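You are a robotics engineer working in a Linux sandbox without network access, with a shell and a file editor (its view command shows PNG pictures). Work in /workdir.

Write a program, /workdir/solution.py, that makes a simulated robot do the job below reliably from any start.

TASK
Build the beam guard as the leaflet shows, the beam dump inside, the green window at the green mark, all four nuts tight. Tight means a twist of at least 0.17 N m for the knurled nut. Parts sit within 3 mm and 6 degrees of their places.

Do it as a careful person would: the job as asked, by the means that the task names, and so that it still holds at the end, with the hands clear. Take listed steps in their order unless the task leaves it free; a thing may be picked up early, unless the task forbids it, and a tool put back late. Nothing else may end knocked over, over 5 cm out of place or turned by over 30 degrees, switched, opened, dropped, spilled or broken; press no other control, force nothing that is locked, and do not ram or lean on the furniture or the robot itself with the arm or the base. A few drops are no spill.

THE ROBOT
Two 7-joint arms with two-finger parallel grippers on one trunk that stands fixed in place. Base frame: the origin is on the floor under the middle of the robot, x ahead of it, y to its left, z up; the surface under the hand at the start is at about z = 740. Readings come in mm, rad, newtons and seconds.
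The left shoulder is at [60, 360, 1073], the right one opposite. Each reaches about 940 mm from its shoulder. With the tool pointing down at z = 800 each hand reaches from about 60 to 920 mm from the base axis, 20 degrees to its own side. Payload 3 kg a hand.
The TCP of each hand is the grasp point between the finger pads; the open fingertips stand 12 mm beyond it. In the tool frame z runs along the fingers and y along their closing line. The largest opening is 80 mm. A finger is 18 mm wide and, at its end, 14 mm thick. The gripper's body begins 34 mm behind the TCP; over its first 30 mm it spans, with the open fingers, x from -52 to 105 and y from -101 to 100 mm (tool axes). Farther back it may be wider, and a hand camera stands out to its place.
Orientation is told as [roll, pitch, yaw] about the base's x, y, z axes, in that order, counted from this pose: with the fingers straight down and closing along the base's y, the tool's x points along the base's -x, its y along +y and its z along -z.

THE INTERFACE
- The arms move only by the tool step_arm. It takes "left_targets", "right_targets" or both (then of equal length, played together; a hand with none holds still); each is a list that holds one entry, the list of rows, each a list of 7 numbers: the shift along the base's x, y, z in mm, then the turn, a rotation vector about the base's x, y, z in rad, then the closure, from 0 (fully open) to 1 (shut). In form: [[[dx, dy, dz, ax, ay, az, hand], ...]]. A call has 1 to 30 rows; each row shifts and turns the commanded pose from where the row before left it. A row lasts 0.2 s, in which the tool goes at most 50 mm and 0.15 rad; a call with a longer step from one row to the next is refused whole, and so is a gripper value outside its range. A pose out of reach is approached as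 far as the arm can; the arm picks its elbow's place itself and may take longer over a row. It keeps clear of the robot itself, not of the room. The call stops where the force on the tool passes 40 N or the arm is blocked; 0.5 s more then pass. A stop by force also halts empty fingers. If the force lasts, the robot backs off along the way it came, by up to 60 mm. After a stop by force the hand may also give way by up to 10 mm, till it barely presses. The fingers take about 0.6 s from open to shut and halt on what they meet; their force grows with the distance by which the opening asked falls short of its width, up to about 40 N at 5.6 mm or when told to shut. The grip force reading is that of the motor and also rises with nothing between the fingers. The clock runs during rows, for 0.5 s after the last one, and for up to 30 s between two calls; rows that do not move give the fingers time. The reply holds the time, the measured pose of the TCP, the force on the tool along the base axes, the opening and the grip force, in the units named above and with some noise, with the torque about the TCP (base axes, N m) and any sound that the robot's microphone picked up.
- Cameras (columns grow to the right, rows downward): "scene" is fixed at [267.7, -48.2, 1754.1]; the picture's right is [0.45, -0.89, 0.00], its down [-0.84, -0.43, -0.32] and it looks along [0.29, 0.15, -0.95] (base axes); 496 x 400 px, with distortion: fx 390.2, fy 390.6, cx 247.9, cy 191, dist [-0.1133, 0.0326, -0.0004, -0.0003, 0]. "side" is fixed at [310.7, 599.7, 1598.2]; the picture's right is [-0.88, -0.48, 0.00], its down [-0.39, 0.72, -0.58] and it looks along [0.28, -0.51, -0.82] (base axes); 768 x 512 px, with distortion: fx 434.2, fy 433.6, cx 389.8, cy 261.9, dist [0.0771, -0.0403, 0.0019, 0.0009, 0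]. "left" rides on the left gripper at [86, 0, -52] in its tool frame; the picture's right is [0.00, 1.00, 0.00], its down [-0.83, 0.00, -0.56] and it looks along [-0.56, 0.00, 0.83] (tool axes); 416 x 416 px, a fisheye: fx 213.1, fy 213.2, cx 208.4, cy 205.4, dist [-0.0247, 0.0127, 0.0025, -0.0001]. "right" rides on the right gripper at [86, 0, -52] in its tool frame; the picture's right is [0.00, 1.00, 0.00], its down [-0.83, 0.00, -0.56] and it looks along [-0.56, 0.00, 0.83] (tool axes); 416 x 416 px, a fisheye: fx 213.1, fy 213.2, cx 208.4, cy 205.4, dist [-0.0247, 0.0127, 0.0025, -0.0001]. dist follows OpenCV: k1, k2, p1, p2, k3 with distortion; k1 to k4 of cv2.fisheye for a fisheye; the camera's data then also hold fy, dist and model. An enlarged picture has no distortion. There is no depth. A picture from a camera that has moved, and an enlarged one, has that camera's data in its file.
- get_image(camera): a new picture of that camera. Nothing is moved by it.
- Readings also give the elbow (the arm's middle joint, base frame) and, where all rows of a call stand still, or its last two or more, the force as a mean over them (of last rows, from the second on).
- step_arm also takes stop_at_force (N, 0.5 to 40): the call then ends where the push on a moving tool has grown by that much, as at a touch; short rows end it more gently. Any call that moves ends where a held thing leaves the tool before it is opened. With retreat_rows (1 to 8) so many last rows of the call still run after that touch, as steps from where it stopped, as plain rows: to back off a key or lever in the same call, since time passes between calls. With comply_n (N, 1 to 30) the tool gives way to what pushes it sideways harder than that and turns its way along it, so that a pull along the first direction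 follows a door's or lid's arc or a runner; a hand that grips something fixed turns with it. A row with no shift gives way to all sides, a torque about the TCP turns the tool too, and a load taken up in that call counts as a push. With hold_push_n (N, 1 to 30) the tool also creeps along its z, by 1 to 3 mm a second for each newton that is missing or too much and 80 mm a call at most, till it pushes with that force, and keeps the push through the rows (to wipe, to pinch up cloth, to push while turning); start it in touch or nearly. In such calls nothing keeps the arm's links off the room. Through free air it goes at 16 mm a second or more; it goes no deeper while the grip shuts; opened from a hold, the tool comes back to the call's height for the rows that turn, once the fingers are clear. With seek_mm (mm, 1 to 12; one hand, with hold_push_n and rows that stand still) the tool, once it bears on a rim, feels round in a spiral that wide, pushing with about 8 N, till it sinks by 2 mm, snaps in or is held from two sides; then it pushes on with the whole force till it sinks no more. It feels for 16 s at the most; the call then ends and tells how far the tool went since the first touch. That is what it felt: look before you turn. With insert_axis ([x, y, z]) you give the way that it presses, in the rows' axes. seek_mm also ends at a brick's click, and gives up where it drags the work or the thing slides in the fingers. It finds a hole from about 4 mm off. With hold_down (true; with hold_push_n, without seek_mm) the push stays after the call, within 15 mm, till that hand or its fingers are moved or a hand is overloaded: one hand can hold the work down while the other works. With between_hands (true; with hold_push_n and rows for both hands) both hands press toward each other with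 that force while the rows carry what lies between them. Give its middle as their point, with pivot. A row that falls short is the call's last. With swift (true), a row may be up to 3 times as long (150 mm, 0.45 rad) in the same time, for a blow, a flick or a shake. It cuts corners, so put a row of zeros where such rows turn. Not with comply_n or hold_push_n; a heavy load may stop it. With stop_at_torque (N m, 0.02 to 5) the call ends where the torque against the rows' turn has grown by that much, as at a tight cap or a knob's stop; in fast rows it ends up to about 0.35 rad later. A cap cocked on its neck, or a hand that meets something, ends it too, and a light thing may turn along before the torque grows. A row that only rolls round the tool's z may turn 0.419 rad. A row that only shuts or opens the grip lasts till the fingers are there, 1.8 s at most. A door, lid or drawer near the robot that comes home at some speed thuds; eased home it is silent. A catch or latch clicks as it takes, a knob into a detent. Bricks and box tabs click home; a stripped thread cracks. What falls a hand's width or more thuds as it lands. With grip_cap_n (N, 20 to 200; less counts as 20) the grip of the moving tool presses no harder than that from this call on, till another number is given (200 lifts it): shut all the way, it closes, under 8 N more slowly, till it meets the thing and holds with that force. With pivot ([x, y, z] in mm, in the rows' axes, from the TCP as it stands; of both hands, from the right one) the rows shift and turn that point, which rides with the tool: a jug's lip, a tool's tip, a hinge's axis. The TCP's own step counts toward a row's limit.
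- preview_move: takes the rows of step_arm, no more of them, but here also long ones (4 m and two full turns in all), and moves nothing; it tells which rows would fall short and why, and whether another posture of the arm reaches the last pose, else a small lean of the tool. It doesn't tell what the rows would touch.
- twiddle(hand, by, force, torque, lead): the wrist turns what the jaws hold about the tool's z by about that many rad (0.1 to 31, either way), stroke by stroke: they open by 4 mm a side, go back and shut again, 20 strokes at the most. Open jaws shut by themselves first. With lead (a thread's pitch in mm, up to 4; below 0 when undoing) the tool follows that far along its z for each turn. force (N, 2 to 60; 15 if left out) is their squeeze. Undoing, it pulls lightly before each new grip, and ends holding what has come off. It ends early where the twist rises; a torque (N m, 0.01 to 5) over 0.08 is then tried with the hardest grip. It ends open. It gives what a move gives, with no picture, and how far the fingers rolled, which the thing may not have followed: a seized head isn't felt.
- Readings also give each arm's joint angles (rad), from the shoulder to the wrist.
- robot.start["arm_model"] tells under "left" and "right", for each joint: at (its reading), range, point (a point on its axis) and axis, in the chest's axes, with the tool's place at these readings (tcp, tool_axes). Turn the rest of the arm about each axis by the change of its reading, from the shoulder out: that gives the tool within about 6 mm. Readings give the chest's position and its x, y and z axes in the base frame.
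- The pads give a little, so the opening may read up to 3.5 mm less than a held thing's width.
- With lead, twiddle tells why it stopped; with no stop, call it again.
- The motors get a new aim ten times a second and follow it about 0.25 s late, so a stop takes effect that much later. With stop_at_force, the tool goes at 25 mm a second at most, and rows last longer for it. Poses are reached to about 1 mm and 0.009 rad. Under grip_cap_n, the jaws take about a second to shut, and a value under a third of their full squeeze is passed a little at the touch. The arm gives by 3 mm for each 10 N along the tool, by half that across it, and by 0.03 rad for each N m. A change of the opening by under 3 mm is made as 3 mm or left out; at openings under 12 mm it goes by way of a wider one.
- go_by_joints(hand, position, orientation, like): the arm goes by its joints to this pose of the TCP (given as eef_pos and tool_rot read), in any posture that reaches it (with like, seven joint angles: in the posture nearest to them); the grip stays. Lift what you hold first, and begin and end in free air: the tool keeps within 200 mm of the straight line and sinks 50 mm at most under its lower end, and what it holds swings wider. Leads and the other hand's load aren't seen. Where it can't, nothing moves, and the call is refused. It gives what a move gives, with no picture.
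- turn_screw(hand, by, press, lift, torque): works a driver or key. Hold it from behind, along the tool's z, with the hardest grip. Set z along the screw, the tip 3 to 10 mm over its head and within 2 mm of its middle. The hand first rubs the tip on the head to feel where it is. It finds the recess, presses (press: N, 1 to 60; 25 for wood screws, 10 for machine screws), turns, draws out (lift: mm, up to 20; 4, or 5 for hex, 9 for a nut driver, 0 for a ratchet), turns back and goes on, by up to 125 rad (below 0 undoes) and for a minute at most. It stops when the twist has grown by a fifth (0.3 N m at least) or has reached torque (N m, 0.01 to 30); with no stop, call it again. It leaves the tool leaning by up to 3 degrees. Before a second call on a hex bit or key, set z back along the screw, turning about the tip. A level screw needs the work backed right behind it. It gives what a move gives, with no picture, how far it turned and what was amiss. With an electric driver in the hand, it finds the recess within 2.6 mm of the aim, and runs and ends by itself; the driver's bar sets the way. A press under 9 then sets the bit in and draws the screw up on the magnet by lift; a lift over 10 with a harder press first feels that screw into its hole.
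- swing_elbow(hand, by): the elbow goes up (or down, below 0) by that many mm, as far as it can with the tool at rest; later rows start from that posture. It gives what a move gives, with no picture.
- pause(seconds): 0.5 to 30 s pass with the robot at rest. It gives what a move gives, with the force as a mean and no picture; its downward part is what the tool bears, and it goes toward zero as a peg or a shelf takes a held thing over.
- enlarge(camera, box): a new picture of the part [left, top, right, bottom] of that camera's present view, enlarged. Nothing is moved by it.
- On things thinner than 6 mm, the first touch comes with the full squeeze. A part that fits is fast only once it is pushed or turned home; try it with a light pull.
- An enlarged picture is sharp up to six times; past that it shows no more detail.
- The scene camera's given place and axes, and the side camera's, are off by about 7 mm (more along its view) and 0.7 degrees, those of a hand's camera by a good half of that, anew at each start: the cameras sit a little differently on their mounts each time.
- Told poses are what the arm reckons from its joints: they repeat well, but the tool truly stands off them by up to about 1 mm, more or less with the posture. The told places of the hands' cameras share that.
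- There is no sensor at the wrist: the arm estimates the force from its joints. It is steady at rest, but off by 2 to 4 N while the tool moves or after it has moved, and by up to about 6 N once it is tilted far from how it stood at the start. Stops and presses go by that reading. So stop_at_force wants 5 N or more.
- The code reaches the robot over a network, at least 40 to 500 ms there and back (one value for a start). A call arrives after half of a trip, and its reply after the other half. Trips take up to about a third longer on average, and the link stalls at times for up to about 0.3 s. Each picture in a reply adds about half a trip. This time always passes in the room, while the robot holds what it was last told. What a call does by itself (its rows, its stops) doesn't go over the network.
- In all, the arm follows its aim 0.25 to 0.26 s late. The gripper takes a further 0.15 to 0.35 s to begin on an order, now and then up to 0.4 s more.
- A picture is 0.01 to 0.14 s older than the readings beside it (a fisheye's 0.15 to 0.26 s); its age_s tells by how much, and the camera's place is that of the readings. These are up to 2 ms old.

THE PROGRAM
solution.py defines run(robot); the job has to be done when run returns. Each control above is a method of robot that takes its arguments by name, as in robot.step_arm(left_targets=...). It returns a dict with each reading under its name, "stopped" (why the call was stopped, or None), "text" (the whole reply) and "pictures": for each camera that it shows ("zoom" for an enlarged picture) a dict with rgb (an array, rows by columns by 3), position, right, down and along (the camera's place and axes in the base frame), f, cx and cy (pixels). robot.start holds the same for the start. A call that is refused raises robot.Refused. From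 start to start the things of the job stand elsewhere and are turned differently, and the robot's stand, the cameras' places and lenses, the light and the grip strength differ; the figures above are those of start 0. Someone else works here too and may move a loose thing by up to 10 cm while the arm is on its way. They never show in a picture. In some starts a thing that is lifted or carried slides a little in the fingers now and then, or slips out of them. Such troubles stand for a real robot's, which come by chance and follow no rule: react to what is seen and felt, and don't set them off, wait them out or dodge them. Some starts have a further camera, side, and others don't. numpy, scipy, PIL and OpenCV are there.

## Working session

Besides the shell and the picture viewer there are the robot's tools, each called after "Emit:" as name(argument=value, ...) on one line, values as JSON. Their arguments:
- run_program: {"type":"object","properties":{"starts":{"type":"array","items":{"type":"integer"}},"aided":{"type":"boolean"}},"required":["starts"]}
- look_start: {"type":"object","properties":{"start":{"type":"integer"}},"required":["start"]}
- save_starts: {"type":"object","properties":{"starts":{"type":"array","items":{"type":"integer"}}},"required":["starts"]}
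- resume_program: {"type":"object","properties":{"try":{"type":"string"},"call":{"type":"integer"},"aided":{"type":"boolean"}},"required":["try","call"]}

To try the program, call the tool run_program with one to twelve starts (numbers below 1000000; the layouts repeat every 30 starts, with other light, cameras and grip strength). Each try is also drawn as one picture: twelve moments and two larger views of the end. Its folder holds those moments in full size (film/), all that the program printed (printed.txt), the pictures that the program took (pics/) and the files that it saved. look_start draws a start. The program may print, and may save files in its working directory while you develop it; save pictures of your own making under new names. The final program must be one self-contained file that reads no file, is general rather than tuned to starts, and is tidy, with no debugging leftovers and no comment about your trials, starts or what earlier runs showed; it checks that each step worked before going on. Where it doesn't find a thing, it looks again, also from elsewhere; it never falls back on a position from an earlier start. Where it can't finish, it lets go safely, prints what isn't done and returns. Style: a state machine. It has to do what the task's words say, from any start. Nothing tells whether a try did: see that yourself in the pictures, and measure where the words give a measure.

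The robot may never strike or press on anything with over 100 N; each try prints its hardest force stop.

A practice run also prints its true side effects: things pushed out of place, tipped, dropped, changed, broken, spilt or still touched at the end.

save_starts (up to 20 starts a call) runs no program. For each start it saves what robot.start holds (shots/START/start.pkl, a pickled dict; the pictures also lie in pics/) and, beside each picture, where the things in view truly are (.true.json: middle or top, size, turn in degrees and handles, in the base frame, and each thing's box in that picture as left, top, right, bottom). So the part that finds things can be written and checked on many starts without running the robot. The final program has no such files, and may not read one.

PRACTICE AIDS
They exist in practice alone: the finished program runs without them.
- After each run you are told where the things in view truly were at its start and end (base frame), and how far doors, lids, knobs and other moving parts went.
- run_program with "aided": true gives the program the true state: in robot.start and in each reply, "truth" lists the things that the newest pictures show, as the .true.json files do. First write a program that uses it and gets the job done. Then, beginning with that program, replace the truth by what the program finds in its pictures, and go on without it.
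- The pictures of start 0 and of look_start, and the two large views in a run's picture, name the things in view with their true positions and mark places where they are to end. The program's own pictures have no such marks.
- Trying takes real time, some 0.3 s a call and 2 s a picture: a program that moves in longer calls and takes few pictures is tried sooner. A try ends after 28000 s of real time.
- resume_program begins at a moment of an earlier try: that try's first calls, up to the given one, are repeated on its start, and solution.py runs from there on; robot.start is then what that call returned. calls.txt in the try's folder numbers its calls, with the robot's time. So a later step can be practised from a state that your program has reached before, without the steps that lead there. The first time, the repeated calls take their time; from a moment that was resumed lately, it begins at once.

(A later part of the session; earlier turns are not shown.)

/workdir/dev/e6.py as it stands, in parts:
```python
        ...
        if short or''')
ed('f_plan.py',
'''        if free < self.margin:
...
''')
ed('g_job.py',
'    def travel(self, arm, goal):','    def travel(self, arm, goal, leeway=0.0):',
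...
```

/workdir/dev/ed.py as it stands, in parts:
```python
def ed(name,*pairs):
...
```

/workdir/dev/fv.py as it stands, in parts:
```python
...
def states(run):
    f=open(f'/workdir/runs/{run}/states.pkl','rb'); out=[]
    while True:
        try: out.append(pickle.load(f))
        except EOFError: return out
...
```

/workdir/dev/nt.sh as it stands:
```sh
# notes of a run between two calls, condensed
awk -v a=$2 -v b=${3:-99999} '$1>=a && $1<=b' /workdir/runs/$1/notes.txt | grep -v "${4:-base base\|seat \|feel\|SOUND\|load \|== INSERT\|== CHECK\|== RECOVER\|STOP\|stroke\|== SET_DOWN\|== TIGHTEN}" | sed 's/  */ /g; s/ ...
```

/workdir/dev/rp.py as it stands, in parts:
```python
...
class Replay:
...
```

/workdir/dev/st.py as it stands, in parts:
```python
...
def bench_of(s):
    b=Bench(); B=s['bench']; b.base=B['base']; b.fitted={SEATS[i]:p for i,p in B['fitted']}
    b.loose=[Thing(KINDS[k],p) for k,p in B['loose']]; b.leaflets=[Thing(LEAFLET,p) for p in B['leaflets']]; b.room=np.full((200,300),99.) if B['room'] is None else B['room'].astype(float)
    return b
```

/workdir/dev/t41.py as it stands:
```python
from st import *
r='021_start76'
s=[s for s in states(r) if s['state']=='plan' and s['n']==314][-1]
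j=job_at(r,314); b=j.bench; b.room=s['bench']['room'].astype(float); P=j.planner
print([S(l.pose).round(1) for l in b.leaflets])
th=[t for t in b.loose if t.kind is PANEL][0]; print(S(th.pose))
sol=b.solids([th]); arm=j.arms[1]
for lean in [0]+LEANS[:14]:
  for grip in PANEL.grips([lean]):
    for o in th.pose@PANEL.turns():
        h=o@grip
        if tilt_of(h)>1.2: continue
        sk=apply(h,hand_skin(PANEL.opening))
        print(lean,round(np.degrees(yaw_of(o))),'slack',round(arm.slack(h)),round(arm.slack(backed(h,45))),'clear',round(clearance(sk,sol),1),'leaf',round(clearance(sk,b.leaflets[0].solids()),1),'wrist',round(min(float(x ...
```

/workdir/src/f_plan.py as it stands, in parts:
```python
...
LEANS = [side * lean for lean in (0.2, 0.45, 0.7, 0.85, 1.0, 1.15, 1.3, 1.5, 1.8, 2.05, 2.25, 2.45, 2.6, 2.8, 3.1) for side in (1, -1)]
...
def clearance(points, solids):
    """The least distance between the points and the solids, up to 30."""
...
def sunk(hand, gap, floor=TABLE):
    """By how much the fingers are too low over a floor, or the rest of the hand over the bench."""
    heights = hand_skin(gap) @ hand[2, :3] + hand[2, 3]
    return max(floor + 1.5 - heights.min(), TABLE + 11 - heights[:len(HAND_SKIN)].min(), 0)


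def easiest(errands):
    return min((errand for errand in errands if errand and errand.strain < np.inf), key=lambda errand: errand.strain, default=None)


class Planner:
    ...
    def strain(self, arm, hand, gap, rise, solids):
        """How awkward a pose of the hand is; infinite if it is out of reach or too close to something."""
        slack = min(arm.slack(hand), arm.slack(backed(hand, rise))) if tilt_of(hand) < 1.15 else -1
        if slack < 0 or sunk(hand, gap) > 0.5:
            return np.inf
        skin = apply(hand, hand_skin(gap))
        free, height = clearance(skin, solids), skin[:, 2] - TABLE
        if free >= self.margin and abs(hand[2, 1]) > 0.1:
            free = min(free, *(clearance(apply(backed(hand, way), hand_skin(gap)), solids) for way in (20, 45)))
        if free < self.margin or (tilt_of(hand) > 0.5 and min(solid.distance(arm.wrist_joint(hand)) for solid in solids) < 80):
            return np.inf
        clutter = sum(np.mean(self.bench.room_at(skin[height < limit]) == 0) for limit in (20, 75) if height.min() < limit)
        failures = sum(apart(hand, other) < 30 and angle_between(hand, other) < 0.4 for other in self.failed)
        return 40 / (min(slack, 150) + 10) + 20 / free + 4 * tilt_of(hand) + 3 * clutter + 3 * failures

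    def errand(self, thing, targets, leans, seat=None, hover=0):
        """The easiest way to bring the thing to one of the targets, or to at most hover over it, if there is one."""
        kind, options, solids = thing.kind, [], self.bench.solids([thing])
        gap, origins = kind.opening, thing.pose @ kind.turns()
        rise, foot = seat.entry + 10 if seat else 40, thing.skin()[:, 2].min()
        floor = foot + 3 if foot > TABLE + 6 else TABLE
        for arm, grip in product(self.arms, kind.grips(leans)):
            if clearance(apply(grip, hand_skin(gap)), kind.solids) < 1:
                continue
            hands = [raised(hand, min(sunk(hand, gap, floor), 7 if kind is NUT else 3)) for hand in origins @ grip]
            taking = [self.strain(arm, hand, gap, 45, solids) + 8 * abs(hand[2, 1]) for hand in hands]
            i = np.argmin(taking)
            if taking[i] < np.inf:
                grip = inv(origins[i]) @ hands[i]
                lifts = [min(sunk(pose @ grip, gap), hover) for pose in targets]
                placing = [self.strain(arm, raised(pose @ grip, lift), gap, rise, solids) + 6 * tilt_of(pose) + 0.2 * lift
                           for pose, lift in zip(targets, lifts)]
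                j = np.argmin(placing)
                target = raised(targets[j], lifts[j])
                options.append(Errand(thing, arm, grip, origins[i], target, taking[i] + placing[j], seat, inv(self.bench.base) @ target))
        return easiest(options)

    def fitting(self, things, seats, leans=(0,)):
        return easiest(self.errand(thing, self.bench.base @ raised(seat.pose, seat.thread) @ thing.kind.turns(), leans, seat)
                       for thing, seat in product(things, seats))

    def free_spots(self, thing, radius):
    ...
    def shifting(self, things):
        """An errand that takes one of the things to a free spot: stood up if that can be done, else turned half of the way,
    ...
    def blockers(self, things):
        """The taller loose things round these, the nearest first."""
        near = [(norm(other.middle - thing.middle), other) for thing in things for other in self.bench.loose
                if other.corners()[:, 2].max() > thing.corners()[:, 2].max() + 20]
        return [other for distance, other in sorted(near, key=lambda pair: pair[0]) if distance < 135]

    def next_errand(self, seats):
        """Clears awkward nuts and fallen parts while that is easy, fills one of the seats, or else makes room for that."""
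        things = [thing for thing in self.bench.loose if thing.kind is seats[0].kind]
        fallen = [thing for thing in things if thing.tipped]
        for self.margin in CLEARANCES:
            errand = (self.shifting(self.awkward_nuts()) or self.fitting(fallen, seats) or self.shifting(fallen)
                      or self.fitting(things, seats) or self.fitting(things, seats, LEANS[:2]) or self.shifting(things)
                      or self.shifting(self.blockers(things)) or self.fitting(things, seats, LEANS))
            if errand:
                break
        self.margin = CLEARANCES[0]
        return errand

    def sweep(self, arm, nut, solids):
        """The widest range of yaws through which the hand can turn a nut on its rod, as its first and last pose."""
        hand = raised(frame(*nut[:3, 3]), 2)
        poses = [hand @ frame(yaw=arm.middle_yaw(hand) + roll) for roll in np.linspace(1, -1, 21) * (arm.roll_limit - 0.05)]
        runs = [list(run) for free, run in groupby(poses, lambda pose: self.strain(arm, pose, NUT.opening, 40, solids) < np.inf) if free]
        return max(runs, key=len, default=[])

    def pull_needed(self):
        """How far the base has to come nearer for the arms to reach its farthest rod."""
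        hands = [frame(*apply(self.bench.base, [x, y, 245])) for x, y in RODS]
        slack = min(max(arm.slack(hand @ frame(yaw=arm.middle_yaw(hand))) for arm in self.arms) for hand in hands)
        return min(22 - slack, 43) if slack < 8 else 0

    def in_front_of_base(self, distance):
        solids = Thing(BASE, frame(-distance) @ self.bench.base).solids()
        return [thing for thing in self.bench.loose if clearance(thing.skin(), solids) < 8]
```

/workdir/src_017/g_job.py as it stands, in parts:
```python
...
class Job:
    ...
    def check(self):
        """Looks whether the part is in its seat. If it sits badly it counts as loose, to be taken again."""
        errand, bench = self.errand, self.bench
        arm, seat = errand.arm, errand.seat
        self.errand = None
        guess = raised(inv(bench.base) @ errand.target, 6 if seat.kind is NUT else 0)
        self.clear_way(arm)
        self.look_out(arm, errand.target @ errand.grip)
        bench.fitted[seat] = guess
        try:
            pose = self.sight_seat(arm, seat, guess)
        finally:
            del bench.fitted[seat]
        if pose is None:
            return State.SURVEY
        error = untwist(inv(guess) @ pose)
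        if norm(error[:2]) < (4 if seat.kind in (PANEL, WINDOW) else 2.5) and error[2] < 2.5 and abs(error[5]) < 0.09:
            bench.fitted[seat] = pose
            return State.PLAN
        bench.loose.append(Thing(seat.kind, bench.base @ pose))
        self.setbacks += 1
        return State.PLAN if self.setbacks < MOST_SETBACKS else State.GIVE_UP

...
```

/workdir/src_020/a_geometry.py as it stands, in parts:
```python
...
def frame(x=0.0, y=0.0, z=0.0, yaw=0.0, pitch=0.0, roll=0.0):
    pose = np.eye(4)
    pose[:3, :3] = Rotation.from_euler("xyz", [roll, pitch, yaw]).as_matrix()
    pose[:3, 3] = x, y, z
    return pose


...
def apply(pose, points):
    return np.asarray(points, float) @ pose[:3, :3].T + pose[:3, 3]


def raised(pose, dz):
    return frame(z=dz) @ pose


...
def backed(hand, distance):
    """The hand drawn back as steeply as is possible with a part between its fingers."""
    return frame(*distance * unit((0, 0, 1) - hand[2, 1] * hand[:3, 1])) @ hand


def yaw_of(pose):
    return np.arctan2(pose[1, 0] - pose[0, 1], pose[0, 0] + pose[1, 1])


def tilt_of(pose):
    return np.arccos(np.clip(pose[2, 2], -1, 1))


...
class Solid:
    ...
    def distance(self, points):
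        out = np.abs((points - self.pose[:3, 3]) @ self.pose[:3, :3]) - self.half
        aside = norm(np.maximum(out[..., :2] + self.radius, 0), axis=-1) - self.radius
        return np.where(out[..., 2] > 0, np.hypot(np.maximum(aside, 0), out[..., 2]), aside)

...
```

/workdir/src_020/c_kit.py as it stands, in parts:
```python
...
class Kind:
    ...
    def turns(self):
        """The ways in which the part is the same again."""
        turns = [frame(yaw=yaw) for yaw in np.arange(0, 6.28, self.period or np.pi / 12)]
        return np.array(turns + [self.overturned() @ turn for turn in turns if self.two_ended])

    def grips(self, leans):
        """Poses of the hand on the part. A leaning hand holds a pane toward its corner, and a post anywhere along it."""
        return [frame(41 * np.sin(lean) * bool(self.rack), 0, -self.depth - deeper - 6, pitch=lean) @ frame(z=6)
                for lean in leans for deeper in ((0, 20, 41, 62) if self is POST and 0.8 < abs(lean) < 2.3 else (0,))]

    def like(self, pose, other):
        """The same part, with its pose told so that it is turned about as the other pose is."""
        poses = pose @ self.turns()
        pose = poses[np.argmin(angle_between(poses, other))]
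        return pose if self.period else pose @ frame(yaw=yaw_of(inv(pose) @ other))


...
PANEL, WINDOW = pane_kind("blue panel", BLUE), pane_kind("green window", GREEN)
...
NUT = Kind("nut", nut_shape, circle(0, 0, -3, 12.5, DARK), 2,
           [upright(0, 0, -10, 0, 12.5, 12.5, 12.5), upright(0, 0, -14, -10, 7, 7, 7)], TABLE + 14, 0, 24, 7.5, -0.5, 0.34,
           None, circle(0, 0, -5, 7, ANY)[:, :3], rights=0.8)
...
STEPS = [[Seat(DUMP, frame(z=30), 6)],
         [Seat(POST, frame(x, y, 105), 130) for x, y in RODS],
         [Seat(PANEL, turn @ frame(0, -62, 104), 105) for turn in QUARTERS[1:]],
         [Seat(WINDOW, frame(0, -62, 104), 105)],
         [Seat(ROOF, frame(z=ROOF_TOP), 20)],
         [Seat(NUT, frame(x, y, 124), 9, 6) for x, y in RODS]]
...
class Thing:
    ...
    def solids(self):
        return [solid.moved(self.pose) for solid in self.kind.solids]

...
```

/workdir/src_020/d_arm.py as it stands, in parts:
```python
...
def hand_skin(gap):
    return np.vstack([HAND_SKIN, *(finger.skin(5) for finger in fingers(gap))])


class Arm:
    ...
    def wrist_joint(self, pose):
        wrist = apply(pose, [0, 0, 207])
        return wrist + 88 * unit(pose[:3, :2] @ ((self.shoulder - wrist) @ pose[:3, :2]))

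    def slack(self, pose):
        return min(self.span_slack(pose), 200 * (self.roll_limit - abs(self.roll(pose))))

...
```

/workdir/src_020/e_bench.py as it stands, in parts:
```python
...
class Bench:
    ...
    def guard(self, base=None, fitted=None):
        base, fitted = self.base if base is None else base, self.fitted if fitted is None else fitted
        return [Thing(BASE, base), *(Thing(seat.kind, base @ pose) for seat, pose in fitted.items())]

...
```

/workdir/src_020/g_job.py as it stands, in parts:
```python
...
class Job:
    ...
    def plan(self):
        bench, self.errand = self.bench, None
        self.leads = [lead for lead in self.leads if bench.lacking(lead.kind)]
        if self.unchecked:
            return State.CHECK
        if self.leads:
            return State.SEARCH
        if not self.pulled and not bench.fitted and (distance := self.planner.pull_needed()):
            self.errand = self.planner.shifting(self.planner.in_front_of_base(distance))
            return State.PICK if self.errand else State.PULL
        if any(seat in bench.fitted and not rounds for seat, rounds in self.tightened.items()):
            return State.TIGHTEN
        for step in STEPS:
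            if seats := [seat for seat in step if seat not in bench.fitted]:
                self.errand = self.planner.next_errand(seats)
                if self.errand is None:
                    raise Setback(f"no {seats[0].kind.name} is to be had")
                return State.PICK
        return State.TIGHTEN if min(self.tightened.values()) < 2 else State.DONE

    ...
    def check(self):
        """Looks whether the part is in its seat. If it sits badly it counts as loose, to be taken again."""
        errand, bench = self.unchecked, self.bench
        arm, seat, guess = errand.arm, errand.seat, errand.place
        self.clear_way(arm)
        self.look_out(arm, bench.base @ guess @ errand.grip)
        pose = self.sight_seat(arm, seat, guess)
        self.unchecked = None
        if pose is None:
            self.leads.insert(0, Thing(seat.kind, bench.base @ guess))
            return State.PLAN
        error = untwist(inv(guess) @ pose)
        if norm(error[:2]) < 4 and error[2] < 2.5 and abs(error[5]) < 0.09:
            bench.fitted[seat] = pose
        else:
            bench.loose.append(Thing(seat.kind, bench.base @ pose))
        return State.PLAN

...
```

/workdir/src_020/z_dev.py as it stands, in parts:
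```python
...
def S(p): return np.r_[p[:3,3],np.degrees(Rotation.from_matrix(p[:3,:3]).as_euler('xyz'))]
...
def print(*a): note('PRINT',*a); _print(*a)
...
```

```bash
cd /workdir/dev; grep -h "PICK blue\|PICK green\|load anel\|PRINT" ../runs/017_start16/notes.txt | sed 's/  */ /g; s/\[ /[/g' | cut -c1-150; cat >> t41.py <<'E'
print()
for seat in STEPS[2]:
  sol=[x for t in b.guard(fitted={k:v for k,v in b.fitted.items() if k is not seat}) for x in t.solids()]+[x for t in b.loose+b.leaflets if t is not th for x in t.solids()]
  for lean in (.7,-.85,.85,-1,1):
    for o in b.base@seat.pose@PANEL.turns()[:2]:
        h=o@PANEL.grips([lean])[0]; sk=apply(h,hand_skin(PANEL.opening))
        print(S(o)[[0,1,5]].round(),lean,'slack',round(arm.slack(h)),round(arm.slack(backed(h,115))),'clear',round(clearance(sk,sol),1),'wrist',round(min(float(x.distance(arm.wrist_joint(h))) for x in sol)))
E
python3 t41.py | tail -30
```

```text
59 110 PRINT PICK: the nut is not where it was seen
235 380 PRINT SET_DOWN: the left arm was held up (stopped in row 4 (left hand): the held thing left the tool; the commanded pose is now the measured o
260 407 PRINT EXERCISE no post is to be had
260 407 == PICK blue panel right [577.29 -342.51 848.74 -0. 0. 86.92] -> [577.29 -342.51 848.74 -0. 0. 86.92] strain 9.1
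279 451 load anel 0.86 [0.48 -0.31 7.3 0.35 0.19 -0.15]
281 454 load anel 0.94 [0.7 -0.37 7.26 0.38 0.76 -0.15]
290 468 == PICK blue panel right [660.15 -344.48 854.08 -0. -0. 87.76] -> [660.15 -344.48 854.08 -0. -0. 87.76] strain 5.6
308 489 load anel 0.83 [0.98 -0.21 7.12 0.04 0.44 -0.17]
310 492 load anel 0.94 [0.45 -0.26 6.79 0.27 0.56 -0.2 ]
317 505 == PICK green window right [619.08 -344.03 848.98 -0. 0. 87.18] -> [619.08 -344.03 848.98 -0. 0. 87.18] strain 10.8
494 770 PRINT Not done: post not fitted, blue panel not fitted, blue panel not fitted, blue panel not fitted, green window not fitted, roof not fitted
[554. -94. 177.] 0.7 slack 8 112 clear -1.8 wrist 175
[554. -94.  -3.] 0.7 slack 72 64 clear -1.8 wrist 188
[554. -94. 177.] -0.85 slack 39 34 clear -2.1 wrist 156
[554. -94.  -3.] -0.85 slack -41 49 clear -2.3 wrist 173
[554. -94. 177.] 0.85 slack -41 49 clear -2.3 wrist 173
[554. -94.  -3.] 0.85 slack 39 34 clear -2.1 wrist 156
[554. -94. 177.] -1 slack 8 7 clear -3.0 wrist 118
[554. -94.  -3.] -1 slack -68 -3 clear -3.0 wrist 172
[554. -94. 177.] 1 slack -68 -3 clear -3.0 wrist 172
[554. -94.  -3.] 1 slack 8 7 clear -3.0 wrist 118
[ 488. -152.  -93.] 0.7 slack 8 8 clear -1.6 wrist 185
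[ 488. -152.   87.] 0.7 slack 210 204 clear -1.7 wrist 187
[ 488. -152.  -93.] -0.85 slack -114 -114 clear -2.4 wrist 186
[ 488. -152.   87.] -0.85 slack 105 95 clear -2.1 wrist 187
[ 488. -152.  -93.] 0.85 slack 21 21 clear -2.1 wrist 187
[ 488. -152.   87.] 0.85 slack 185 182 clear -2.4 wrist 186
[ 488. -152.  -93.] -1 slack -109 -109 clear -3.0 wrist 188
[ 488. -152.   87.] -1 slack 109 92 clear -3.0 wrist 188
[ 488. -152.  -93.] 1 slack 32 32 clear -3.0 wrist 188
[ 488. -152.   87.] 1 slack 160 163 clear -3.0 wrist 188
[ 546. -218.   -3.] 0.7 slack 112 103 clear -2.2 wrist 189
[ 546. -218.  177.] 0.7 slack -100 37 clear -1.7 wrist 180
[ 546. -218.   -3.] -0.85 slack -174 -51 clear -2.3 wrist 182
[ 546. -218.  177.] -0.85 slack 76 70 clear -2.5 wrist 168
[ 546. -218.   -3.] 0.85 slack 76 70 clear -2.5 wrist 168
[ 546. -218.  177.] 0.85 slack -174 -51 clear -2.3 wrist 182
[ 546. -218.   -3.] -1 slack -222 -132 clear -3.0 wrist 185
[ 546. -218.  177.] -1 slack 44 41 clear -3.0 wrist 131
[ 546. -218.   -3.] 1 slack 44 41 clear -3.0 wrist 131
[ 546. -218.  177.] 1 slack -222 -132 clear -3.0 wrist 185
```

```bash
cd /workdir/dev; cat > e1.py <<'E'
from ed import ed
ed('f_plan.py',
"lifts = [min(sunk(pose @ grip, gap), hover) for pose in targets]",
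"lifts = [hover if seat else min(sunk(pose @ grip, gap), hover) for pose in targets]",
("    def fitting(self, things, seats, leans=(0,)):","for thing, seat in product(things, seats))\n"),
'''    def fitting(self, things, seats, leans=(0,), slide=0.0):
        """An errand that fills one of the seats. The part is let go with that share of its way in left to slide."""
        return easiest(self.errand(thing, self.bench.base @ raised(seat.pose, seat.thread) @ thing.kind.turns(), leans, seat,
                                   slide * seat.entry) for thing, seat in product(things, seats))
''',
"or self.shifting(self.blockers(things)) or self.fitting(things, seats, LEANS))",
"or self.shifting(self.blockers(things)) or self.fitting(things, seats, LEANS)\n                      or self.fitting(things, seats, LEANS, 0.2))",
"4 * tilt_of(hand) + 3 * clutter","4 * tilt_of(hand) + 2 * hand[2, 0] + 3 * clutter")
ed('g_job.py',
"        arm, seat, guess = errand.arm, errand.seat, errand.place\n",
"        arm, seat = errand.arm, errand.seat\n        guess = seat.kind.like(raised(seat.pose, seat.thread), errand.place)\n")
E
cat ed.py; python3 e1.py; cd ..; git diff --stat 2>/dev/null; diff src_020/f_plan.py src/f_plan.py; sh mk.sh z_dev.py 0
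```

```text
def ed(name,*pairs):
    p='/workdir/src/'+name; s=open(p).read()
    for a,b in zip(pairs[::2],pairs[1::2]):
        if isinstance(a,tuple):
            i=s.index(a[0]); j=s.index(a[1],i) if a[1] else len(s); s=s[:i]+b+s[j:]
        else:
            assert s.count(a)==1,(name,s.count(a),a); s=s.replace(a,b)
    open(p,'w').write(s)
60c60
<         return 40 / (min(slack, 150) + 10) + 20 / free + 4 * tilt_of(hand) + 3 * clutter + 3 * failures
---
>         return 40 / (min(slack, 150) + 10) + 20 / free + 4 * tilt_of(hand) + 2 * hand[2, 0] + 3 * clutter + 3 * failures
76c76
<                 lifts = [min(sunk(pose @ grip, gap), hover) for pose in targets]
---
>                 lifts = [hover if seat else min(sunk(pose @ grip, gap), hover) for pose in targets]
84,86c84,88
<     def fitting(self, things, seats, leans=(0,)):
<         return easiest(self.errand(thing, self.bench.base @ raised(seat.pose, seat.thread) @ thing.kind.turns(), leans, seat)
<                        for thing, seat in product(things, seats))
---
>     def fitting(self, things, seats, leans=(0,), slide=0.0):
>         """An errand that fills one of the seats. The part is let go with that share of its way in left to slide."""
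>         return easiest(self.errand(thing, self.bench.base @ raised(seat.pose, seat.thread) @ thing.kind.turns(), leans, seat,
>                                    slide * seat.entry) for thing, seat in product(things, seats))
> for thing, seat in product(things, seats))
153c155,156
<                       or self.shifting(self.blockers(things)) or self.fitting(things, seats, LEANS))
---
>                       or self.shifting(self.blockers(things)) or self.fitting(things, seats, LEANS)
>                       or self.fitting(things, seats, LEANS, 0.2))
170c173
<         return min(22 - slack, 44) if slack < 8 else 0
---
>         return min(22 - slack, 43) if slack < 8 else 0Traceback (most recent call last):
  File "<string>", line 1, in <module>
    import sys; sys.path.insert(0,'/workdir'); import solution
                                               ^^^^^^^^^^^^^^^
  File "/workdir/solution.py", line 1049
    for thing, seat in product(things, seats))
                                             ^
SyntaxError: unmatched ')'
```

```bash
cd /workdir; sed -i '/^for thing, seat in product(things, seats))$/d' src/f_plan.py; sh mk.sh z_dev.py 0; cd dev; cat > t42.py <<'E'
# offline planner from the first complete bench of a run; optional number of random "mover" variants
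from st import *
import copy
def bench0(r):
    ST=states(r); room=None
    for s in ST:
        if s['bench']['room'] is not None: room=s['bench']['room']
        if s['state']=='pick' or s['state']=='pull':
            b=bench_of(s); b.room=room.astype(float); return b,s
def sim(B,arms,verbose=False):
    P=Planner(B,arms); out=[]; pulled=False; worst=0
    for i in range(28):
        seats=next((x for x in([s for s in st if s not in B.fitted] for st in STEPS) if x),None)
        if not seats: break
        e=None
        if not B.fitted and not pulled and (d:=P.pull_needed()):
            e=P.shifting(P.in_front_of_base(d))
            if not e: B.base=frame(-d)@B.base; pulled=True; out.append('PULL')
        e=e or P.next_errand(seats)
        if not e: out.append('STUCK '+seats[0].kind.name+str([S(t.pose)[:2].round() for t in B.loose if t.kind is seats[0].kind])); break
        k=e.thing.kind; lean=tilt_of(e.origin@e.grip)
        if e.seat:
            B.loose.remove(e.thing); B.fitted[e.seat]=e.seat.pose
            if lean>.05 or e.strain>15: out.append(f'{k.name[-5:]} lean {lean:.2f} st {e.strain:.0f} lift {e.place[2,3]-e.seat.pose[2,3]-e.seat.thread:.0f}')
            if k is NUT:
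                n=max(len(P.sweep(a,e.target,B.solids(guard=B.guard(fitted={s:p for s,p in B.fitted.items() if s is not e.seat})))) for a in arms)
                if n<12: out.append(f'sweep {n}')
        else:
            out.append(f'shift {k.name[-4:]} {e.strain:.0f} {lean:.1f}'); e.thing.shifted=True; e.thing.pose=frame(*e.target[:2,3],k.top,yaw_of(e.target)) if tilt_of(e.target)<k.rights+.1 else raised(e.target,-3)
    return out
if __name__=='__main__':
  for r in sys.argv[1:]:
    B,s=bench0(r); j=Job(Replay(r,1)); t0=time.time()
    print(r,int(r.split('start')[1])%30,len(B.loose),', '.join(sim(B,j.arms)),f'{time.time()-t0:.0f}s',flush=True)
E
(python3 t42.py $(ls ../runs | grep ^020_) > /tmp/a.txt 2>&1 &  python3 t42.py $(ls ../runs | grep ^021_) > /tmp/b.txt 2>&1; wait); cat /tmp/a.txt /tmp/b.txt
```

```text
020_start33 3 14 shift nut 6 0.0 7s
020_start37 7 14 post lean 0.20 st 7 lift 0, panel lean 0.20 st 13 lift 21, nut lean 0.11 st 5 lift 0 7s
020_start41 11 14 STUCK nut[array([950., 272.])] 18s
020_start42 12 14 shift post 2 0.0, shift nut 4 0.0, shift nut 3 0.0, PULL 6s
020_start45 15 14 shift nut 3 0.0, shift post 2 0.0, shift post 15 0.9 7s
020_start47 17 14 shift nut 8 0.0 6s
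020_start48 18 14 shift nut 6 0.0, post lean 0.20 st 6 lift 0 7s
020_start50 20 14  6s
020_start51 21 14  7s
020_start53 23 14 shift post 2 0.0 8s
020_start54 24 14 shift nut 7 0.5, post lean 0.20 st 6 lift -0 8s
020_start56 26 14 shift nut 3 0.0 5s
021_start60 0 14  5s
021_start61 1 14 shift nut 4 0.0 4s
021_start62 2 14 shift nut 6 0.0, nut lean 0.20 st 9 lift 0, STUCK nut[array([425., 158.])] 31s
021_start64 4 14  6s
021_start65 5 14  8s
021_start66 6 14  dump lean 0.09 st 11 lift 0, nut lean 0.07 st 4 lift 0 9s
021_start68 8 14  7s
021_start69 9 14 shift nut 6 0.0 9s
021_start70 10 14  7s
021_start73 13 14  7s
021_start74 14 14  5s
021_start76 16 14 shift nut 5 0.5, post lean 0.20 st 6 lift 0, panel lean 0.85 st 13 lift 21 6s
```

```bash
cd /workdir/dev; W=250 sh nt.sh 020_start41 44 80 | head; W=250 sh nt.sh 020_start41 818 845 | head -8; echo; W=200 sh nt.sh 021_start62 44 110 | head -20;  W=200 sh nt.sh 021_start62 760 1000 | head -40
```

```text
44 69 mount right [-0.13 -1.49 4.44 0 0 -0] [545 -30 754 0 0 38]
44 69 parts post[535 165 851 0] post[413 -244 850 0] post[277 -107 849 0] post[385 -316 850 0] anel[614 -237 849 0] anel[571 -238 850 0] anel[586 -147 850 0] ndow[530 -239 851 0] roof[369 225 771 1] dump[533 265 777 0] nut[285 -20 755 0] nut[390 11 7
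44 69 == PICK beam dump left [532.53 265.1 776.51 -0 0 -120 ] -> [545 -30 784 -0 0 -51] strain 10.5
53 114 loose dump 0.97 [533.13 264.25 775 -0 0 ]
57 123 loose dump 0.94 [532.95 264.3 776 -0 -0 ]
79 156 == PICK post left [277.14 -107.08 849.33 -0 0 -35] -> [555 57 859 -0 -0 -141] strain 4.5
818 1390 PRINT PLAN: no nut is to be had
822 1405 == SURVEY
842 1422 parts nut[399 -55 747 87] leaf [791. 562. -1.] [816 34 -1] [1045 -366 -2]
842 1422 == PICK nut left [399.39 -55.31 746.87 180 -86 -178] -> [391 -156 758 0 -45 -120 ] strain 12.9

44 59 mount right [0.5 -2.51 -5.02 -0 0 -0] [546 66 754 0 0 -86]
44 59 parts post[380 -51 851 0] post[340 47 851 0] post[664 276 851 0] post[431 -170 848 0] anel[618 -178 848 1] anel[576 -176 849 0] anel[492 -172 849 0] ndow[534 -175 850 0] roof[446 297 771 0] dump
44 59 == PICK nut left [412.15 91.23 762.68 0 -0 -120 ] -> [350 -280 757 0 0 180] strain 5.6
51 96 loose nut 0.79 [412.59 91.28 763 -0 0 ]
55 104 loose nut 0.78 [412.15 91.41 762 0 0 ]
71 129 == PICK beam dump left [596.45 377.79 776.52 -0 -0 75 ] -> [546 66 784 0 0 -71] strain 10.2
79 144 loose dump 0.96 [595.9 377.81 775 -0 -0 ]
85 154 loose dump 0.97 [595.89 377.84 776 -0 -0 ]
109 188 == PICK post left [663.66 276.28 850.99 -0 -0 -102] -> [604 132 858 0 0 -86] strain 4.5
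771 1222 PRINT PLAN: no nut is to be had
776 1241 == SURVEY
796 1254 parts nut[426 166 754 51] leaf [842. -597. 0.] [827 -10 8]
796 1254 == PICK nut right [426.14 165.6 754.01 0 50 91] -> [430 261 758 0 15 60 ] strain 13.1
803 1273 loose nut 0.73 [426.37 166.15 754 53 92]
809 1285 loose nut 0.76 [426.2 166.14 754 52 92]
814 1293 PRINT SET_DOWN: the nut has slipped out
820 1304 == SEARCH
841 1320 hunt 0.86 0.49 0.30 14s
841 1320 strays nut [428. 201. 745.][180 0 -3] [644 50 781][-0 82 4]
841 1320 == PICK nut left [427.59 201.49 739.85 180 0 86] -> [405 247 770 -180 -76 -150 ] strain 21.4
846 1346 loose nut 0.81 [427.23 200.92 749 -2 -0]
850 1356 loose nut 0.82 [427.62 201.62 750 -0 -0 ]
865 1383 == PICK nut right [405.78 247.57 767.8 -180 -76 -150 ] -> [403 301 758 0 -45 -150 ] strain 11.1
873 1398 PRINT The nut is not where it was seen.
873 1398 loose nut 0.33 [422.8 262.72 750 31 42]
873 1398 == SEARCH
896 1422 hunt 0.95 0.46 18s
896 1422 strays nut [425. 265. 749.][0 0 0] [571 458 751][-0 60 3]
896 1422 == PICK nut left [424.73 265.08 754.29 -0 0 -60 ] -> [611 8 884 -0 0 -161] strain 3.5
903 1450 loose nut 0.89 [424.36 265.2 754 0 0 ]
909 1461 loose nut 0.85 [424.54 265.26 754 2 0]
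```

```bash
cd /workdir/dev; cat > e1.py <<'E'
from ed import ed
ed('g_job.py',
'''                if self.errand is None:
                    raise''','''                if self.errand is None:
                    bench.vain += [thing for thing in bench.loose if thing.kind is seats[0].kind]
                    raise''')
E
python3 e1.py; cd ..; sh mk.sh z_dev.py 0
```

```text
(no output)
```

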